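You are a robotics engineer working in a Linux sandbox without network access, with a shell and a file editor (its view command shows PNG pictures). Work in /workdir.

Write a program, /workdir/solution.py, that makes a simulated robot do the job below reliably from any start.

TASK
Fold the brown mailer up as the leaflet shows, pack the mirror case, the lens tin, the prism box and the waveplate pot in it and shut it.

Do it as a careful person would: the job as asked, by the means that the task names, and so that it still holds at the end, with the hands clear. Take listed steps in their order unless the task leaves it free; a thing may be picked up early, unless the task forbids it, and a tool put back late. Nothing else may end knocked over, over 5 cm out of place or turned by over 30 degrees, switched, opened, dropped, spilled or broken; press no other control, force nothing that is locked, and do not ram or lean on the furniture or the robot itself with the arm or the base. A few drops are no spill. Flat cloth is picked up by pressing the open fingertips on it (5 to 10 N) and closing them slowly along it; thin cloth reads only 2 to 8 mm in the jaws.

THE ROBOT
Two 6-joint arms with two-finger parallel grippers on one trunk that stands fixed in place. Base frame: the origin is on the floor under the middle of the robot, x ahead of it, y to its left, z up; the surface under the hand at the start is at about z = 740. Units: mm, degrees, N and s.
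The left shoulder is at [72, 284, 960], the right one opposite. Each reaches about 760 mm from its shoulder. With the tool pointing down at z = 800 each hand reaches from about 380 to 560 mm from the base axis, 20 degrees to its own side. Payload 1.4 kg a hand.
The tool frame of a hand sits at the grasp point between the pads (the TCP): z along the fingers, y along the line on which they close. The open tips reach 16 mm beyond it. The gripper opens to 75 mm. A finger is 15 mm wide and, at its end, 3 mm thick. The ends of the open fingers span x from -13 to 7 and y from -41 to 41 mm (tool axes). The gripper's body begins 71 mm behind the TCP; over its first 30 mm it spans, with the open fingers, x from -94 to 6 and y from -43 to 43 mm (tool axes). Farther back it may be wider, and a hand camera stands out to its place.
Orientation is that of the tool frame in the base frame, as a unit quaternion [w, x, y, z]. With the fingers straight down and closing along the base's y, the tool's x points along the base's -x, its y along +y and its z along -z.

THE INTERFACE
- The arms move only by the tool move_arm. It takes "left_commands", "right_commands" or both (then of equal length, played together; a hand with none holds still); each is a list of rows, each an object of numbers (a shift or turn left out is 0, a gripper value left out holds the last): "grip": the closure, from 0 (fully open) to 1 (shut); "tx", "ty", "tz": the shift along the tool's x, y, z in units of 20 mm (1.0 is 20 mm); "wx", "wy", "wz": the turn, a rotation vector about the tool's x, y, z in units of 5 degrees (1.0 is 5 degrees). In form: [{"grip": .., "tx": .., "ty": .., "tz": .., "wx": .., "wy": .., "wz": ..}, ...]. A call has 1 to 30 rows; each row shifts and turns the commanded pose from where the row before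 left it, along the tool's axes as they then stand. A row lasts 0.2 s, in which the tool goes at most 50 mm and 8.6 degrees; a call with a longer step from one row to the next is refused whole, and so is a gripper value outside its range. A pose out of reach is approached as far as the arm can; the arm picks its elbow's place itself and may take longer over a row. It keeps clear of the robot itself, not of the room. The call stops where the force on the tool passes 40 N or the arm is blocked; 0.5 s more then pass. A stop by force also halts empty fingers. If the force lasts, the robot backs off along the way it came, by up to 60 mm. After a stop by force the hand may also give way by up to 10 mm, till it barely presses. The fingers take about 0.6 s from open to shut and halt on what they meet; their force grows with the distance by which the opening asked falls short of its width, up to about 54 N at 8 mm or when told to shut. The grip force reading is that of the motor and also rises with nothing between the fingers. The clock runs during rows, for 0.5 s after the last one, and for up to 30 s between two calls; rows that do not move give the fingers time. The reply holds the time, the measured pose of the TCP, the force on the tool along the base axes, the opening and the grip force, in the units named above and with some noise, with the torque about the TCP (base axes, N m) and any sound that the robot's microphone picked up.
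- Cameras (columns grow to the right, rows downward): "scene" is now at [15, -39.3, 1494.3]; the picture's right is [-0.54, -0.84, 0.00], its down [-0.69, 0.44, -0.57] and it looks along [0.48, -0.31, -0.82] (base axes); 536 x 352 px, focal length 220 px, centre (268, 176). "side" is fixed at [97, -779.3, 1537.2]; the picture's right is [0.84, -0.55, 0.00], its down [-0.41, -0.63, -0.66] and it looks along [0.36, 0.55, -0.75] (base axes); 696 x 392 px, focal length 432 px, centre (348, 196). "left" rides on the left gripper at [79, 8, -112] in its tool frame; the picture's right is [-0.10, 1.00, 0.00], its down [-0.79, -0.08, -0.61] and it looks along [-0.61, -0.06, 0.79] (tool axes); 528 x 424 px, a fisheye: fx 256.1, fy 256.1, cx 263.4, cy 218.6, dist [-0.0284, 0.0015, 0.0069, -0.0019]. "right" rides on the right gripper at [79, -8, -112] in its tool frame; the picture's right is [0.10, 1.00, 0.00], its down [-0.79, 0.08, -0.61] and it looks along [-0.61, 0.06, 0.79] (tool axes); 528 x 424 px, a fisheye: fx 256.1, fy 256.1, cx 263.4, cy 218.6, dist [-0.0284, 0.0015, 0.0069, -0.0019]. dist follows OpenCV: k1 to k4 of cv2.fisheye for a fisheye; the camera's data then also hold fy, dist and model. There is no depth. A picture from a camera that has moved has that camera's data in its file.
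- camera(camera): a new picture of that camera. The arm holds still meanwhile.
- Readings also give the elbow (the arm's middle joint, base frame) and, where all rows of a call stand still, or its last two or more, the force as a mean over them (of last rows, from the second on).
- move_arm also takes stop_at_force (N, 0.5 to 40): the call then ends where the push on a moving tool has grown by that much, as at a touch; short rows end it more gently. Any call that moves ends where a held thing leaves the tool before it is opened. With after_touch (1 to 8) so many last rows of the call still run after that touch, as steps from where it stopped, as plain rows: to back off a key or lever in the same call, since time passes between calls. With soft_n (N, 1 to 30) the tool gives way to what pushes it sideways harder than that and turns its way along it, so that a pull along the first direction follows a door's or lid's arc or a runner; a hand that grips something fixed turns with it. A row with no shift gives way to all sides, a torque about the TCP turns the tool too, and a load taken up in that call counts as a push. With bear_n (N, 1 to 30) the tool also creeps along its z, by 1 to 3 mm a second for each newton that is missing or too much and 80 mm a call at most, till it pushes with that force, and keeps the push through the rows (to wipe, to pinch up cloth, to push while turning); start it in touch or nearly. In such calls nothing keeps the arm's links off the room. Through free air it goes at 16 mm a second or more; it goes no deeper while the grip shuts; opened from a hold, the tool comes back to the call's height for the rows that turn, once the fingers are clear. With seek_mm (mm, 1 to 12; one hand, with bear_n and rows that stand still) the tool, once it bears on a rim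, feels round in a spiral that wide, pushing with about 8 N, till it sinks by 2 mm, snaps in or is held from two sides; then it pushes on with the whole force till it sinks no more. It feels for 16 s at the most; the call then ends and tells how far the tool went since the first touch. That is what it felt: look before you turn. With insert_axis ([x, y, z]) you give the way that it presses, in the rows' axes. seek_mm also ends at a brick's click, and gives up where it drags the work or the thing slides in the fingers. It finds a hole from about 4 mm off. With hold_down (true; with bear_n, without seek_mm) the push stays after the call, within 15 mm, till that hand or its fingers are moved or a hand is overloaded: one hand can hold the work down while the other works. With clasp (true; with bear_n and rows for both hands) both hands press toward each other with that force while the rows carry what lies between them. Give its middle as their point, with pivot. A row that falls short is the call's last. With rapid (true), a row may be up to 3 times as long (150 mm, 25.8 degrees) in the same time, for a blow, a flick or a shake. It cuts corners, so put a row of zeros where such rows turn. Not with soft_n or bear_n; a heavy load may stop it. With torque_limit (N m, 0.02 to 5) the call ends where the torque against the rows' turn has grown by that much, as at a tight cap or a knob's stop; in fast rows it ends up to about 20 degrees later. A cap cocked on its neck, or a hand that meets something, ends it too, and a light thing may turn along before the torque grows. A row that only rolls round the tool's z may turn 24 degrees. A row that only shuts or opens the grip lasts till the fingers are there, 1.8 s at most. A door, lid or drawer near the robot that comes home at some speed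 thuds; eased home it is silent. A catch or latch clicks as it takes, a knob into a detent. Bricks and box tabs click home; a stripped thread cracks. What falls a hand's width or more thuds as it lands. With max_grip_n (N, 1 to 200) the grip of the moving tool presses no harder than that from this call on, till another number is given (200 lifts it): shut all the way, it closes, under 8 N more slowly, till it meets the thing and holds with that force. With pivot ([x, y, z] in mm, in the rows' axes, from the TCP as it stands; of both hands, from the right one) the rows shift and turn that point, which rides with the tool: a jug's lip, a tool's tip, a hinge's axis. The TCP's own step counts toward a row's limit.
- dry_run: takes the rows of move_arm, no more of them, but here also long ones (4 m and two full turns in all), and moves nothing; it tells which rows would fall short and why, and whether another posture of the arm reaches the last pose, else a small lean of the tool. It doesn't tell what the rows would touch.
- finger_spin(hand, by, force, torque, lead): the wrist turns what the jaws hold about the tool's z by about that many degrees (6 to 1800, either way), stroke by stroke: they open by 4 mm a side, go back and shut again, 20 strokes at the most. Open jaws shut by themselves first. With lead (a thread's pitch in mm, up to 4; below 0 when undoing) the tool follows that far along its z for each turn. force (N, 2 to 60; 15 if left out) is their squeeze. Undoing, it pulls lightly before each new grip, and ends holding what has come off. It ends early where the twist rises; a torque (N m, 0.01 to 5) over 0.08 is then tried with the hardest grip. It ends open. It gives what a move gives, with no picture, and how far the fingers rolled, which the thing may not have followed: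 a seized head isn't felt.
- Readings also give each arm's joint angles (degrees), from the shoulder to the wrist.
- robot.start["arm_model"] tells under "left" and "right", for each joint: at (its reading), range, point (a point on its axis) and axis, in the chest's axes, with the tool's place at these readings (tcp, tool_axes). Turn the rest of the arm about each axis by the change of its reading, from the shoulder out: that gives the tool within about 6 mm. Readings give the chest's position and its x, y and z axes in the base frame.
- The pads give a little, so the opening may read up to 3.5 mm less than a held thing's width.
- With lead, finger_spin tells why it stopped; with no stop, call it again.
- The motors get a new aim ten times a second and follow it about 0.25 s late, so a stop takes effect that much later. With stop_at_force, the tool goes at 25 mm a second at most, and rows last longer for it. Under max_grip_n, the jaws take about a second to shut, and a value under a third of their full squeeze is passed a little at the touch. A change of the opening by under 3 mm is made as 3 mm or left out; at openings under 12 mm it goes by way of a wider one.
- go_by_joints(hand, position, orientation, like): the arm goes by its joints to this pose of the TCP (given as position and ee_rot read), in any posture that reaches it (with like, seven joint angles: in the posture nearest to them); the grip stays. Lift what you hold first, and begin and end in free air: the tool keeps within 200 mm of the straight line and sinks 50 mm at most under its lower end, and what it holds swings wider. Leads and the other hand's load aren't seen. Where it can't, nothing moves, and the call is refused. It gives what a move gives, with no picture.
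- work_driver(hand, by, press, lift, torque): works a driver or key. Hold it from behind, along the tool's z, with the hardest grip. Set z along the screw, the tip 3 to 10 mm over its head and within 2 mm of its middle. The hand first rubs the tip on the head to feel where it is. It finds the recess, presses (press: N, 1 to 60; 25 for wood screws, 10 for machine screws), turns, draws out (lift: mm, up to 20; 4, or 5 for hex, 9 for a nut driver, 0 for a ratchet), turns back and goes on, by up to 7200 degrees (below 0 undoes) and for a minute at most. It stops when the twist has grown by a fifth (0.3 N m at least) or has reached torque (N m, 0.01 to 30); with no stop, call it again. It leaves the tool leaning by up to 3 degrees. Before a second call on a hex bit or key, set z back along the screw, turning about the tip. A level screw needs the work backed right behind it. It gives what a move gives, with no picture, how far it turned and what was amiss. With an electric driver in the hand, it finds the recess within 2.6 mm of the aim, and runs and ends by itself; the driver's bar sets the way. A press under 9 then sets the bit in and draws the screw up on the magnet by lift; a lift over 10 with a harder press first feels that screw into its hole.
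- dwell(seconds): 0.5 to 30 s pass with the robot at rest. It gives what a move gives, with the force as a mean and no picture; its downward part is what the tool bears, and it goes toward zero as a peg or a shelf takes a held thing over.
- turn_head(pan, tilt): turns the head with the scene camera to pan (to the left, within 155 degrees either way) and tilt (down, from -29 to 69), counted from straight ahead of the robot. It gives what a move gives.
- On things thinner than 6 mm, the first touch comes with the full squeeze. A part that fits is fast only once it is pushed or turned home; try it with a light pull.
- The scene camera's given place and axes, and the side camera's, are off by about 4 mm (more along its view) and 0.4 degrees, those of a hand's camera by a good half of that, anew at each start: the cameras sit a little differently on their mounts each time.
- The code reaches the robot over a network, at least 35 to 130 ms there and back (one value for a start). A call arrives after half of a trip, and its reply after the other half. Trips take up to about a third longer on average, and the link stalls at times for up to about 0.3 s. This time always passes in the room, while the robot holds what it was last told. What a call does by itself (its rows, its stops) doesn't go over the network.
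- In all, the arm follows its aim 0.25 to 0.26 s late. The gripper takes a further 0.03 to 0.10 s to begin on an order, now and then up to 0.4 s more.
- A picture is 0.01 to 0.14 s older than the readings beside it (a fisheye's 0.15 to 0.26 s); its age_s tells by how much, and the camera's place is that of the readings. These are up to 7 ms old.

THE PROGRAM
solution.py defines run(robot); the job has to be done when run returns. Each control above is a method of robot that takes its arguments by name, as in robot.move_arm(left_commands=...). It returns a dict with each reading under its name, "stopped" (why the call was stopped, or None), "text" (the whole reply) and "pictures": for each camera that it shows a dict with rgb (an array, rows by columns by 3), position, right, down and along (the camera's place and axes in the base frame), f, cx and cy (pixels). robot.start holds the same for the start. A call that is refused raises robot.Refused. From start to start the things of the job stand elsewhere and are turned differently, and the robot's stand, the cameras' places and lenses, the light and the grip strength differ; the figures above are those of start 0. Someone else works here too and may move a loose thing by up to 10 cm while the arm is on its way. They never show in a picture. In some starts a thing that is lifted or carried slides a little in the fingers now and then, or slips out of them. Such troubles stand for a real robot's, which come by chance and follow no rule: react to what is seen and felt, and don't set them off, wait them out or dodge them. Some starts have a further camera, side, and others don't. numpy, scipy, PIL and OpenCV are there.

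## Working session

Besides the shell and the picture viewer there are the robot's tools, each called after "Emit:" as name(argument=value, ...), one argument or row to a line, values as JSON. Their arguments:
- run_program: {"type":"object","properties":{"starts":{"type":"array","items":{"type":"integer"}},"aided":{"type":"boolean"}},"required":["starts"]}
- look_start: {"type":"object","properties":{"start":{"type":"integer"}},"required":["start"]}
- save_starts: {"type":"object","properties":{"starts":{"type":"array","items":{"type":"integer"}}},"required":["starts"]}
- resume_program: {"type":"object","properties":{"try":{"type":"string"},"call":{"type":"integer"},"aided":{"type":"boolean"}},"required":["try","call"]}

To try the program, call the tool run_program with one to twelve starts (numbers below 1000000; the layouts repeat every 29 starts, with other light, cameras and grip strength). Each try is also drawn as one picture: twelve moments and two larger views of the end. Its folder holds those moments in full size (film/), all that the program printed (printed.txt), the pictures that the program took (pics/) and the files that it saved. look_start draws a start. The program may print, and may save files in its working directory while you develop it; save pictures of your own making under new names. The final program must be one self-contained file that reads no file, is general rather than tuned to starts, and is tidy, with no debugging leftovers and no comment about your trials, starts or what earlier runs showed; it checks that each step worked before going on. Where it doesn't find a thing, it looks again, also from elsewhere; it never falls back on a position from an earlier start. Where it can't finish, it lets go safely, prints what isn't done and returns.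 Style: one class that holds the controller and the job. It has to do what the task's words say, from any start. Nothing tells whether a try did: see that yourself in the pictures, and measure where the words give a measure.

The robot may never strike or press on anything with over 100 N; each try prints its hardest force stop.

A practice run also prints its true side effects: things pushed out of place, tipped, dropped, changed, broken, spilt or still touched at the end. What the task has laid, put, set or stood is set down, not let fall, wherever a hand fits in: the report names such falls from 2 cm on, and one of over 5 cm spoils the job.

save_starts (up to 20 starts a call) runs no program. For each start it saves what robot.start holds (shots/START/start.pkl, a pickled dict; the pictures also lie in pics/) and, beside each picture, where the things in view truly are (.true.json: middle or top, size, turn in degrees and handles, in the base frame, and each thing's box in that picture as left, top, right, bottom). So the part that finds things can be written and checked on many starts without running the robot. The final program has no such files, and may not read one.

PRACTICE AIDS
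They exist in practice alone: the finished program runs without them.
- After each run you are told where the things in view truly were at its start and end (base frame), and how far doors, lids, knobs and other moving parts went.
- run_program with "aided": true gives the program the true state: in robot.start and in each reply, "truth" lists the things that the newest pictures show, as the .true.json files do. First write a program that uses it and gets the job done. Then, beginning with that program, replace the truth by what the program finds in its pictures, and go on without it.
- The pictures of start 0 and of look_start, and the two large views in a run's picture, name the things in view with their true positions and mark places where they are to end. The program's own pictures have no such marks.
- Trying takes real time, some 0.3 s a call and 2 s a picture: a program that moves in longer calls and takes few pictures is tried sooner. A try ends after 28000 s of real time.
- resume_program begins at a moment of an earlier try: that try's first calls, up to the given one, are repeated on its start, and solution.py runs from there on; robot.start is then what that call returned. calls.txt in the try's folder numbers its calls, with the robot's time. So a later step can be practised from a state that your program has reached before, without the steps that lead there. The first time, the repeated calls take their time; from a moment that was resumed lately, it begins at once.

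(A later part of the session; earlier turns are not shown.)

```bash
cd /workdir && ls && wc -l src/*.py dev/*.py && cat src/a_head.py src/b_arm.py
```

```text
__pycache__
dev
mk.sh
old
pics
res.sh
runs
shots
solution.py
src
start0
state
tmp
   315 src/a_head.py
   400 src/b_arm.py
   395 src/c_fold.py
   146 src/d_see.py
   284 src/e_things.py
   227 src/f_job.py
    59 dev/base.py
    24 dev/box.py
    84 dev/ctl.py
    78 dev/devx.py
    25 dev/e1.py
    15 dev/e10.py
    23 dev/e11.py
    23 dev/e12.py
    21 dev/e13.py
    13 dev/e14.py
    18 dev/e15.py
    26 dev/e16.py
    21 dev/e17.py
    21 dev/e18.py
    22 dev/e19.py
    18 dev/e2.py
    17 dev/e20.py
    24 dev/e21.py
    27 dev/e22.py
     8 dev/e23.py
    17 dev/e24.py
    18 dev/e25.py
     9 dev/e26.py
     7 dev/e27.py
    11 dev/e28.py
     9 dev/e29.py
    20 dev/e3.py
     5 dev/e30.py
     4 dev/e31.py
    23 dev/e32.py
     8 dev/e33.py
    20 dev/e4.py
    26 dev/e5.py
    16 dev/e6.py
    22 dev/e7.py
     8 dev/e8.py
    14 dev/e9.py
    51 dev/fit0.py
     2 dev/full.py
    64 dev/kin.py
     1 dev/res.py
  2689 total
"""Folds a roll-end mailer from its flat blank, packs four things in it and shuts it.

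Units are mm, degrees and N. The mailer frame has its origin on the table under the middle
of the mailer's floor, +Y toward the lid, +X to the right of that and +Z up.
"""
import re
from contextlib import suppress
from itertools import product
from types import SimpleNamespace

import cv2
import numpy as np
from scipy.ndimage import gaussian_filter1d
from scipy.optimize import least_squares
from scipy.spatial.transform import Rotation

HANDS = ('left', 'right')
SIDE = {'left': -1, 'right': 1}
OTHER = {'left': 'right', 'right': 'left'}
TRIES = 4                 # how often a step is tried
TABLE = 740.0
CARD = 3.0
TIP = 16.0
WORLD = np.eye(4)
PLATE = np.array([(-200, -420, 860), (165, 420, 895)])     # a box round the plate that the arms stand on
MAP_LOW, MAP_SIZE, MAP_STEP = np.array([100., -800.]), (800, 1600), 4.     # the map of the table

JOINTS = [0, 1, 3, 4, 5, 6]                                  # the readings that are real joints
PLAY = np.array([.18, .6, .35, .38, .3, .33])                # how far friction leaves each joint behind
STIFFNESS = np.array([72., 72., 72., 9., 9., 9.]) * 1000     # N mm per radian
FLEX = .11                                                   # what the links add to the motors' give
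# Errors of an arm's readings: joint zeros, tilt of its foot, sag of two joints, seat of its camera, shift of its foot.
ERROR_MEAN = np.r_[0, -.2, .5, 0, 0, 0, 0, -.3, .1, .62, np.zeros(9)]
ERROR_SPREAD = np.r_[.6, .7, .6, 4.5, 3, 3.5, .5, .5, .08, .1, 2.5, 2.5, 3., .3, .3, .3, 30, 30, 30]
AHEAD = np.array([0., 5, 98, 77, 90, 0])                     # the posture in which the tool's place reads true

# The mailer's panels: the panel each hangs on, a point of the crease, the crease's axis and the corners.
PANELS = {
    'floor': (None, None, None, [(-108.2, -66.4), (108.2, -66.4), (108.2, 66.4), (-108.2, 66.4)]),
    'front wall': ('floor', (0, -66.4), (-1, 0), [(-104.8, -129), (104.8, -129), (104.8, -66.4), (-104.8, -66.4)]),
    'back wall': ('floor', (0, 66.4), (1, 0), [(-104.8, 66.4), (104.8, 66.4), (104.8, 129), (-104.8, 129)]),
    'lid': ('back wall', (0, 129), (1, 0), [(-96.6, 129), (96.6, 129), (96.6, 258.6), (-96.6, 258.6)]),
    'tuck flap': ('lid', (0, 258.6), (1, 0), [(-92.3, 258.6), (92.3, 258.6), (91.8, 302), (87, 311), (77, 315.6),
                                              (-77, 315.6), (-87, 311), (-91.8, 302)]),
}
SIDE_PANELS = {
    'front ear': ('front wall', [(104.8, -69.5), (104.8, -127.2), (142, -124.8), (167, -111.3), (167, -69.5)]),
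    'back ear': ('back wall', [(104.8, 69.5), (104.8, 127.2), (142, 124.8), (167, 111.3), (167, 69.5)]),
    'outer wall': ('floor', [(108.2, -68), (108.2, 68), (171.2, 68), (171.2, -68)]),
    'wall top': ('outer wall', [(171.2, -63.6), (171.2, 63.6), (178, 63.6), (178, -63.6)]),
    'inner wall': ('wall top', [(178, -63.4), (178, 63.4), (238.8, 60.7), (238.8, -60.7)]),
    'wing': ('lid', [(96.6, 131), (96.6, 252.5), (150.7, 233.5), (150.7, 186.7), (134.8, 158.5), (117, 139.3)]),
}
PANELS.update({f'{hand} {name}': (parent if parent in PANELS else f'{hand} {parent}', (side * corners[0][0], 0),
                                  (0, -side), np.multiply(corners, (side, 1)))
               for hand, side in SIDE.items() for name, (parent, corners) in SIDE_PANELS.items()})
MIDDLE = (0, 60, 0)       # the middle of the flat blank
# The lies [x, y, yaw] at which the mailer is worked on: sideways, by the hand at its front, and with the lid at the back.
SIDEWAYS = {'right': np.array([395., -40., -12.]), 'left': np.array([395., 40., 192.])}
UPRIGHT = np.array([380., 0., -90.])
# Views of the flat blank for the left hand: x, y, z, heading, lean ahead and lean outward.
FIRST_VIEWS = [(310, 150, 884, 0, 10, 0), (330, 100, 834, -75, 0, 0), (310, 120, 810, -20, -15, 0), (400, 120, 840, -30, 0, 25)]
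SECOND_VIEWS = [(330, 60, 830, -75, 0, 0), (370, 170, 820, -15, -5, 40), (400, 20, 860, -90, 0, 25), (300, 40, 830, 0, -15, 0)]

# The things: length, width, whether round, colour against the table's, and the size of the white label.
THINGS = {
    'prism box': (58, 40, False, (1.05, .3, .25), (48, 31)),
    'waveplate pot': (42, 42, True, (1.45, 1.45, 1.45), (28, 28)),
    'mirror case': (52, 52, False, (.3, .55, 1.1), (41, 41)),
    'lens tin': (48, 48, True, (1.05, 1.05, 1.15), (33, 33)),
}
HEIGHT = 18.
SHADE = 9.                # what changes more slowly than over this length is taken for shade
PITCHES = (15, 25, 0, 35, 45, -15, -28, -36)    # how a hand may lean to shift a thing, the best first
# Where each thing is lowered into the mailer (X, Y), to which Y it is then eased, and the hand's pitch.
SLOTS = {
    'prism box': (-26, 23, 29, 35),
    'waveplate pot': (26, 27, 33, 35),
    'mirror case': (33, -26, -23, 19),
    'lens tin': (-34, -28, -26, 19),
}

# Views of the table for the left hand, when a thing is missing: x, y, z and heading.
SEARCH_VIEWS = [(310, 130, 900, 60), (310, 400, 900, -80), (420, 420, 900, 20), (450, 200, 900, 0)]

# Cut edges of the right half of the flat blank, anticlockwise.
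OUTLINE = [
    [(11, -129), (104, -129)],
    [(106, -127.2), (142, -124.8), (167, -111.3), (167, -73)],
    [(180, -63.4), (238.8, -60.7), (238.8, -48)],
    [(238.8, -22), (238.8, 22)],
    [(238.8, 48), (238.8, 60.7), (180, 63.4)],
    [(167, 73), (167, 111.3), (142, 124.8), (115, 126.7)],
    [(117, 139.3), (134.8, 158.5), (150.7, 186.7), (150.7, 233.5), (98, 252)],
    [(92.3, 262), (91.8, 300)],
    [(77, 315.6), (0, 315.6)],
]


def pose(place=(0, 0, 0), axes=np.eye(3)):
    matrix = np.eye(4)
    matrix[:3, :3], matrix[:3, 3] = axes, place
    return matrix


def turn(x=0., y=0., z=0.):
    """The rotation matrix of a rotation vector in degrees."""
    return cv2.Rodrigues(np.radians(np.array([x, y, z], float)))[0]


def turn_of(axes):
    """The rotation vector, in degrees, of a rotation matrix."""
    return np.degrees(Rotation.from_matrix(axes[:3, :3]).as_rotvec())


def shift(values):
    """The pose of three shifts and a rotation vector."""
    return pose(values[:3], turn(*values[3:]))


def flat(x, y, yaw):
    """The frame of something that lies on the table."""
    return pose((x, y, TABLE), turn(z=yaw))


def yaw_of(frame):
    return np.degrees(np.arctan2(frame[1, 0], frame[0, 0]))


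def wrap(angle, period=360):
    return (angle + period / 2) % period - period / 2


def inverse(frame):
    return pose(-frame[:3, :3].T @ frame[:3, 3], frame[:3, :3].T)


def apply(frame, points):
    return np.asarray(points, float) @ frame[:3, :3].T + frame[:3, 3]


def unit(vector):
    vector = np.asarray(vector, float)
    return vector / (np.linalg.norm(vector, axis=-1, keepdims=True) + 1e-12)


def polar(angle):
    return np.array([np.cos(np.radians(angle)), np.sin(np.radians(angle))])


def lean(heading, x=0., y=0.):
    """Tool axes: fingers down, the gripper's body toward the heading, then leant toward x and y."""
    return turn(-y, x) @ turn(z=heading) @ np.diag([-1., 1., -1.])


def aim(point, axes, force=(0, 0, 0), width=None, finger=0.):
    """A waypoint: a fingertip at a point, pushing with a force. finger is the tip's y on the tool."""
    place = np.asarray(point, float) - axes @ (0, finger, TIP)
    return SimpleNamespace(pose=pose(place, axes), force=np.asarray(force, float), width=width)


def blend(first, second, share):
    """The waypoint part of the way from one waypoint to another."""
    a, b = first.pose, second.pose
    axes = a[:3, :3] @ turn(*share * turn_of(inverse(a) @ b))
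    tips = apply(a, (0, 0, TIP)) * (1 - share) + apply(b, (0, 0, TIP)) * share
    return aim(tips, axes, first.force * (1 - share) + second.force * share,
               first.width * (1 - share) + second.width * share)


def swept(hinge, axis, angle, radius, behind=0.):
    """A point on a panel that has turned up about a hinge, or behind it, and the panel's normal there.

    axis is the level direction in which the panel points at an angle of zero.
    """
    (cos, sin), axis, up = polar(angle), np.asarray(axis, float), np.array([0, 0, 1.])
    along, normal = cos * axis + sin * up, cos * up - sin * axis
    return hinge + radius * along - behind * normal, normal, along


def camera_pose(picture):
    axes = np.array([picture['right'], picture['down'], picture['along']]).T
    return pose(picture['position'], Rotation.from_matrix(axes).as_matrix())


def project(picture, camera, points):
    """The pixels of points, which are given in the same frame as the camera's pose."""
    seen = (points - camera[:3, 3]) @ camera[:3, :3]
    if picture.get('model') == 'fisheye':
        radius = np.hypot(seen[..., 0], seen[..., 1]) + 1e-9
        angle = np.arctan2(radius, seen[..., 2])
        bent = angle * np.polyval([*picture['dist'][::-1], 1], angle ** 2)
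        scale = np.where(angle < 1.4, bent / radius, 1e3)
    else:
        scale = 1 / np.maximum(seen[..., 2], 1e-3)
    focal = (picture['f'], picture.get('fy', picture['f']))
    return seen[..., :2] * scale[..., None] * focal + (picture['cx'], picture['cy'])


def rays(picture, camera, pixels):
    """The directions in which a camera sees these pixels."""
    focal = (picture['f'], picture.get('fy', picture['f']))
    plane = (np.asarray(pixels, float) - (picture['cx'], picture['cy'])) / focal
    depth = np.ones(plane.shape[:-1])
    if picture.get('model') == 'fisheye':
        angle = bent = np.linalg.norm(plane, axis=-1) + 1e-9
        for _ in range(5):
            angle = bent / np.polyval([*picture['dist'][::-1], 1], angle ** 2)
        depth = bent / np.tan(angle)
    return unit(np.concatenate([plane, depth[..., None]], -1)) @ camera[:3, :3].T


def on_level(picture, camera, pixels, height):
    """Where the rays of these pixels meet a level plane."""
    directions = rays(picture, camera, pixels)
    return camera[:3, 3] + directions * (height - camera[2, 3]) / np.minimum(directions[..., 2:], -1e-3)


def top_view(picture, camera, low, size, step, level=TABLE):
    """The picture laid onto a level plane, in square pixels from a low corner on: columns along x, rows along y."""
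    x, y = np.meshgrid(*[start + step * np.arange(int(length / step)) for start, length in zip(low, size)])
    pixels = project(picture, camera, np.stack([x, y, np.full(x.shape, level)], -1))
    image = cv2.remap(picture['rgb'].astype(np.float32), np.clip(pixels, -9, 9999).astype(np.float32), None, cv2.INTER_CUBIC)
    return np.maximum(image, 0) + 4


def cast(camera, points, level=TABLE):
    """Where a camera sees these points against a level plane."""
    eye = camera[:3, 3]
    return eye[:2] + (points[..., :2] - eye[:2]) * (eye[2] - level) / (eye[2] - points[..., 2:])


def fill(image, corners, value=1):
    """Paints the convex hull of corners given in pixels."""
    cv2.fillConvexPoly(image, cv2.convexHull(np.round(np.multiply(corners, 16)).astype(np.int32)), value, shift=4)


def blur(image, sigma):
    return cv2.GaussianBlur(image.astype(np.float32), (0, 0), sigma)


def grow(mask, radius):
    return cv2.distanceTransform((~mask).astype(np.uint8), cv2.DIST_L2, 5) <= radius


def footprint(name, place=(0, 0, 0), margin=0.):
    """Points round a thing that lies at a place [x, y, yaw]."""
    length, width, is_round = THINGS[name][:3]
    if is_round:
        points = (length / 2 + margin) * polar(np.arange(0, 360, 15)).T
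    else:
        points = np.array([(1, 1), (-1, 1), (-1, -1), (1, -1)]) * (length / 2 + margin, width / 2 + margin)
    return points @ turn(z=place[2])[:2, :2].T + place[:2]


def thing_template(name, yaw, drift, step):
    """How a thing looks in a top view at the level of its top, as logarithms. Its foot lies off by drift."""
    colour, label = THINGS[name][3:]
    size = int(80 / step) | 1
    image = np.ones((size * 4, size * 4, 3), np.float32)
    top = footprint(name, (0, 0, yaw))
    label = np.array([(1, 1), (-1, 1), (-1, -1), (1, -1)]) * label / 2 @ turn(z=yaw)[:2, :2].T
    for corners, paint in ((np.r_[top, top + drift], np.minimum(colour, 1.15) * .62), (top, colour),
                           (label, [1.45] * 3), (label * .7, [1.15] * 3)):
        fill(image, corners * 4 / step + size * 2 - .5, np.array(paint, float).tolist())
    image = np.log(blur(cv2.resize(image, (size, size), interpolation=cv2.INTER_AREA), 1))
    return image - blur(image, SHADE / step)


def creases(**values):
    """Values by the names of the panels."""
    return {name.replace('_', ' '): value for name, value in values.items()}


def panel_frames(angles):
    """Where each panel of the flat blank has got to, in the mailer frame, with the creases at these angles."""
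    frames = {}
    for name, (parent, crease, axis, _) in PANELS.items():
        frames[name] = frames.get(parent, WORLD)
        if angles.get(name):
            axes, point = turn(*np.multiply(axis, angles[name])), np.array([*crease, CARD / 2])
            frames[name] = frames[parent] @ pose(point - axes @ point, axes)
    return frames


def panel_corners(angles):
    """The corners of both faces of each panel."""
    return [apply(frame, [(x, y, z) for x, y in PANELS[name][3] for z in (0, CARD)])
            for name, frame in panel_frames(angles).items()]


def panel_distances(angles, points):
    """How far points are from the nearest panel."""
    distances = []
    for name, frame in panel_frames(angles).items():
        local, outline = apply(inverse(frame), points), np.array(PANELS[name][3])
        distances.append(np.linalg.norm(local - np.clip(local, (*outline.min(0), 0), (*outline.max(0), CARD)), axis=-1))
    return np.min(distances, 0)


def plate_distances(points):
    return np.linalg.norm(points - np.clip(points, *PLATE), axis=-1)


def outline_points(step=4):
    """Points on the top of the flat blank's cut edges, and the edges' outward normals."""
    points, normals = [], []
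    for line in OUTLINE:
        for a, b in zip(np.array(line[:-1], float), np.array(line[1:], float)):
< truncated lines 373-542 >
...        legs = {hand: route[leg:leg + 2] for hand, route in routes.items()}
            size = max(max(np.linalg.norm(b.pose[:3, 3] - a.pose[:3, 3]) / mm, np.linalg.norm(b.force - a.force) / 3,
                           np.linalg.norm(turn_of(inverse(a.pose) @ b.pose)) / degrees) for a, b in legs.values())
            for hand, (a, b) in legs.items():
                for share in np.linspace(0, 1, int(size - 1e-3) + 2)[1:]:
                    step = blend(a, b, share)
                    joints, miss = self.solve(hand, step.pose, steps[hand][-1][0])
                    if miss > 6:
                        raise RuntimeError(f'the {hand} hand cannot reach {step.pose[:3, 3].round()}')
                    steps[hand].append((joints, step.force, step.width))
        self.send({hand: [self.command(hand, *step) for step in route[1:] + route[-1:] * still]
                   for hand, route in steps.items()})

    def spheres(self, hand, joints):
        """Spheres [x, y, z, radius] that together hold an arm at these joints."""
        tool, points, directions = self.true_chain(hand, joints)
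        half = self.arms[hand].width / 2
        housing = points[4] + 64 * directions[4] * np.sign(directions[4] @ (points[4] - points[5]))
        wrist, palm, camera, bracket, *fingers = apply(tool, [
            (-44, 0, -200), (-44, 0, -95), (84, 0, -116), (0, 0, -120),
            (-30, -half - 10, -60), (-30, half + 10, -60), (0, -half, 8), (0, half, 8)])
        links = [(points[1], 42, points[2], 42), (points[2], 42, points[3], 42), (points[3], 42, housing, 40),
                 (points[4], 40, points[5], 42), (points[5], 42, palm, 52), (camera, 22, bracket, 12),
                 (fingers[0], 36, fingers[2], 10), (fingers[1], 36, fingers[3], 10)]
        return np.concatenate([np.linspace((*a, first), (*b, second), 7) for a, first, b, second in links])

    def clearance(self, hand, postures, obstacle):
        """How far an arm keeps from the mailer, the things on the table and some spheres, in each of these postures."""
        spheres = np.array([self.spheres(hand, joints) for joints in postures])
        points = spheres[..., :3]
        apart = (np.linalg.norm(points[:, :, None] - obstacle[:, :3], axis=-1) - obstacle[:, 3]).min(-1)
        card = panel_distances(self.angles, apply(inverse(self.mailer), points))
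        return (np.min([apart, card, plate_distances(points) + 20, points[..., 2] - TABLE - HEIGHT], 0) - spheres[..., 3]).min(1)

    def swing(self, goals, frame=None, still=0):
        """Takes hands by their joints to a waypoint each, and lifts the arms on the way as far as they need it."""
        routes, widths = {}, {}
        for hand, goal in goals.items():
            goal, start = self.in_base(goal, frame), self.arms[hand].joints
            end, miss = self.posture(hand, goal.pose)
            if miss > 6:
                raise RuntimeError(f'the {hand} hand cannot reach {goal.pose[:3, 3].round()}')
            other = self.spheres(OTHER[hand], self.arms[OTHER[hand]].joints)
            wanted, tried = min(25, self.clearance(hand, [start, end], other).min() - 3), []
            for lifts in sorted(product(range(0, 37, 12), repeat=2), key=sum):
                corners = [start, *(np.array([start, end]) - np.outer(lifts, np.eye(6)[1])), end]
                route = np.concatenate([np.linspace(a, b, int(np.ceil(np.abs(b - a).max() / 5)) + 1)[1:]
                                        for a, b in zip(corners, corners[1:])] + [[end]])
                tried.append((self.clearance(hand, route, other).min(), route))
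                if tried[-1][0] >= wanted:
                    break
            gap, routes[hand] = max(tried, key=lambda entry: entry[0])
            widths[hand] = self.arms[hand].width if goal.width is None else goal.width
            self.remark(gap < 8, f'swing {hand} gap {gap:.0f} wanted {wanted:.0f} lifts {lifts}')
        rows = max(map(len, routes.values())) + still
        self.send({hand: [self.command(hand, route[min(row, len(route) - 1)], np.zeros(3), widths[hand])
                          for row in range(rows)] for hand, route in routes.items()})

    def command(self, hand, joints, force, width):
        """The pose to ask for, so that the soft arm reaches these joints and pushes with this force."""
        arm = self.arms[hand]
        before = arm.command
        tool, points, directions = self.chain(hand, joints)
        torques = (np.cross(apply(tool, (0, 0, TIP)) - points, force) * directions).sum(1)
        arm.slack = np.clip(arm.slack + (joints - arm.joints) / .05, -1, 1)
        asked = joints + arm.slack * PLAY + np.degrees(torques / STIFFNESS)
        arm.command = self.chain(hand, np.clip(asked, *(arm.limits + (.3, -.3)).T))[0]
        arm.joints, arm.force, arm.width = joints, force, width
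        return before, arm.command, width

    def send(self, commands):
        """Plays commands in as many rows and calls as they take.

        Card that springs out of the jaws stops a call as if something were lost, and the rest is sent again.
        """
        commands = {hand: list(route) for hand, route in commands.items()}
        while commands[next(iter(commands))]:
            rows, owners = {hand: [] for hand in commands}, []
            for index, together in enumerate(zip(*commands.values())):
                changes = [inverse(before) @ after for before, after, _ in together]
                parts = int(max(max(np.linalg.norm(change[:3, 3]) / 48, np.linalg.norm(turn_of(change)) / 8.3)
                                for change in changes)) + 1
                if len(owners) + parts > 30:
                    break
                owners += [index] * parts
                for hand, change, (_, _, width) in zip(commands, changes, together):
                    spin = turn_of(change) / parts
                    for part in range(parts):
                        values = np.r_[turn(*-part * spin) @ change[:3, 3] / parts / 20, spin / 5,
                                       np.clip(1 - width / 75, 0, 1)]
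                        rows[hand].append(dict(zip(('tx', 'ty', 'tz', 'wx', 'wy', 'wz', 'grip'), values.tolist())))
            reply = self.call('move_arm', **{hand + '_commands': part for hand, part in rows.items()})
            lost = re.search(r'row (\d+).*left the tool', reply['stopped'] or '')
            if (reply['stopped'] and (self.carrying or not lost)) or any('out of reach' in key for key in reply):
                for hand in HANDS:
                    self.resync(hand)
                raise RuntimeError(reply['stopped'] or 'a pose is out of reach')
            done = owners[min(int(lost[1]), len(owners)) - 1] if lost else owners[-1] + 1
            for hand, route in commands.items():
                del route[:done]
                if lost:
                    route[0] = (self.read_tool(hand), *route[0][1:])
            if lost and len(commands) == 1:
                idle = OTHER[hand]
                self.send({idle: [(self.read_tool(idle), self.arms[idle].command, self.arms[idle].width)]})

    def guide(self, paths, axes, frame=None, **pace):
        """Goes through waypoints one by one, and makes up along these axes for what the soft arms are off at each."""
        frame = self.work() if frame is None else frame
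        offsets = {hand: np.zeros(3) for hand in paths}
        for points in zip(*paths.values()):
            for _ in range(2):
                self.move({hand: [SimpleNamespace(pose=pose(offsets[hand]) @ point.pose, force=point.force, width=point.width)]
                           for hand, point in zip(paths, points)}, frame, **pace)
                misses = [(apply(point.pose, (0, 0, TIP)) - apply(inverse(frame) @ self.tool(hand), (0, 0, TIP))) * axes
                          for hand, point in zip(paths, points)]
                for hand, miss in zip(paths, misses):
                    offsets[hand] = np.clip(offsets[hand] + .7 * miss, -12, 12)
                if np.abs(misses).max() < 4:
                    break
            self.note('guide %s' % offsets[hand].round(), *paths)

    def reaches(self, hand, waypoint, frame=WORLD):
        """Whether a hand gets to a waypoint with ease, and keeps clear of the robot there."""
        target = frame @ waypoint.pose
        joints, miss = self.posture(hand, target)
        low, high = self.safe_range(hand)
        wrist, spheres = apply(target, (-44, 0, -250)), self.spheres(hand, joints)[21:]
        return (miss < .5 and (joints > low + 3).all() and (joints < high - 3).all()
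                and np.hypot(*(wrist - self.arms[hand].points[0])[:2]) > 190
                and (plate_distances(spheres[:, :3]) > spheres[:, 3]).all())

    def facing(self, hand, point):
        """The direction and the distance of a point from an arm's foot."""
        away = (np.asarray(point)[..., :2] - self.arms[hand].points[0][:2]).T
        return np.degrees(np.arctan2(away[1], away[0])).T, np.hypot(*away).T

    def home(self, *hands):
        """Takes hands that are in free air out to their sides, clear of the scene camera's view."""
        self.swing({hand: aim((240, -SIDE[hand] * 470, 970), lean(-SIDE[hand] * 30), width=75)
                    for hand in hands or HANDS}, WORLD)
        self.anchor(*hands or HANDS)

    def anchor(self, *hands):
        """Gives hands in free air their command anew as a pose, since it drifts over many relative steps."""
        for hand in hands:
            arm = self.arms[hand]
            x, y, z, w = Rotation.from_matrix(arm.command[:3, :3]).as_quat().tolist()
            with suppress(RuntimeError):
                self.call('go_by_joints', hand=hand, position=arm.command[:3, 3].tolist(), orientation=[w, x, y, z],
                          like=self.now[hand + '_joint angles'])

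    # ------------------------------------------------------------------ the flat blank

    def look(self, hand):
        """A picture from a hand's camera, with the camera's true pose in the base frame."""
        picture = self.call('camera', camera=hand)['pictures'][hand]
        picture['mount'] = inverse(self.read_tool(hand)) @ camera_pose(picture)
        picture['joints'] = self.read_joints(hand)
        return picture, self.tool(hand) @ picture['mount'] @ shift(self.arms[hand].errors[10:16])

    @staticmethod
    def card_edges(picture, camera, points, normals, reach):
        """Searches across the expected cut edges for the step from brown card to the table."""
        image = cv2.GaussianBlur(picture['rgb'].astype(np.float32), (0, 0), .6)
        pixels = project(picture, camera, points)
        along = unit(project(picture, camera, points + np.cross((0, 0, .5), normals)) - pixels)
        across = along[:, ::-1] * (1, -1)
        across *= np.sign((across * (project(picture, camera, points + normals / 2) - pixels)).sum(1))[:, None]
        offsets = np.arange(-reach - 6, reach + 6.1, .5)
        line = pixels[:, None] + across[:, None] * offsets[:, None]
        profile = np.mean([cv2.remap(image, (line + side * along[:, None]).astype(np.float32), None,
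                                     cv2.INTER_LINEAR) for side in (-1, 0, 1)], 0)
        smooth = gaussian_filter1d(profile, 1.5, axis=1) + 5
        inside, outside = smooth[:, 4:-20], smooth[:, 20:-4]
        warmth = outside[..., 0] / outside[..., 2]
        likely = ((inside[..., 0] / inside[..., 2] > 1.22 * warmth) & (inside[..., 0] > 45)
                  & (outside.mean(-1) > .55 * inside.mean(-1)))
        fall = -gaussian_filter1d(profile, 1.5, axis=1, order=1)[:, 12:-12]
        fall = (fall[..., 0] - .7 * np.median(warmth[likely] if likely.any() else 1) * fall[..., 2]) / inside[..., 0]
        each = np.arange(len(points))
        best = np.clip(np.where(likely, fall, 0).argmax(1), 1, fall.shape[1] - 2)
        before, peak, after = (fall[each, best + i] for i in (-1, 0, 1))
        found = likely[each, best] & (peak > .02) & (peak > before) & (peak > after)
        distance = offsets[12:-12][best] + .25 * (before - after) / np.minimum(before - 2 * peak + after, -1e-9)
        return found, (pixels + across * distance[:, None])[found], across[found]

    def fit_blank(self, picture, camera, reaches=(25, 18, 10, 6, 4, 3, 3)):
        """Refines a camera's pose in the mailer frame on the flat blank's outline; counts the points that fit."""
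        points, normals = outline_points()
        for reach in reaches:
            found, edges, across = self.card_edges(picture, camera, points, normals, reach)
            for _ in range(5):
                misses = [((project(picture, camera @ shift(change), points[found]) - edges) * across).sum(1)
                          for change in np.r_[np.zeros((1, 6)), .01 * np.eye(6)]]
                slopes = (np.array(misses[1:]) - misses[0]) / .01
                weighted = slopes / (1 + (misses[0] / max(.5, reach / 6)) ** 2)
                damping = np.diag([.01] * 3 + [.1] * 3)
                camera = camera @ shift(-np.linalg.solve(weighted @ slopes.T + damping, weighted @ misses[0]))
        return camera, int((np.abs(misses[0]) < .5).sum())

    def fit_arms(self):
        """Finds the arms' errors and the blank's places that explain all views of the blank."""
        def unpack(values):
            errors, lies = np.split(values, [2 * len(ERROR_MEAN)])
            return dict(zip(HANDS, errors.reshape(2, -1))), lies.reshape(-1, 3)

        def misses(values):
            errors, lies = unpack(values)
            result = [((lies - self.lies) / (8, 8, .7)).ravel()]
            for hand in HANDS:
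                off = self.true_chain(hand, AHEAD, errors[hand])[0] - self.chain(hand, AHEAD)[0]
                result += [(errors[hand] - ERROR_MEAN) / ERROR_SPREAD, off[:3, 3] / 2.5]
            for hand, lie, picture, camera in self.views:
                seen = flat(*lies[lie]) @ camera @ inverse(picture['mount'] @ shift(errors[hand][10:16]))
                change = inverse(seen) @ self.true_chain(hand, picture['joints'], errors[hand])[0]
                result.append(np.r_[change[:3, 3] / .6, turn_of(change) / .12])
            return np.concatenate(result)

        start = np.r_[self.arms['left'].errors, self.arms['right'].errors, np.ravel(self.lies)]
        fit = least_squares(misses, start, loss='soft_l1', f_scale=2.5, max_nfev=25, ftol=1e-4)
        errors, lies = unpack(fit.x)
        for hand in HANDS:
            self.arms[hand].errors = errors[hand]
        self.placed = flat(*lies[-1])
        return fit

    def view_blank(self, hand):
        """Takes a view of the flat blank with a hand's camera and learns from it."""
        picture, camera = self.look(hand)
        camera, count = self.fit_blank(picture, inverse(self.mailer) @ camera)
        if count < 90:
            return False
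        self.views.append((hand, len(self.lies) - 1, picture, camera))
        self.fit_arms()
        self.mailer = self.placed
        return True
```

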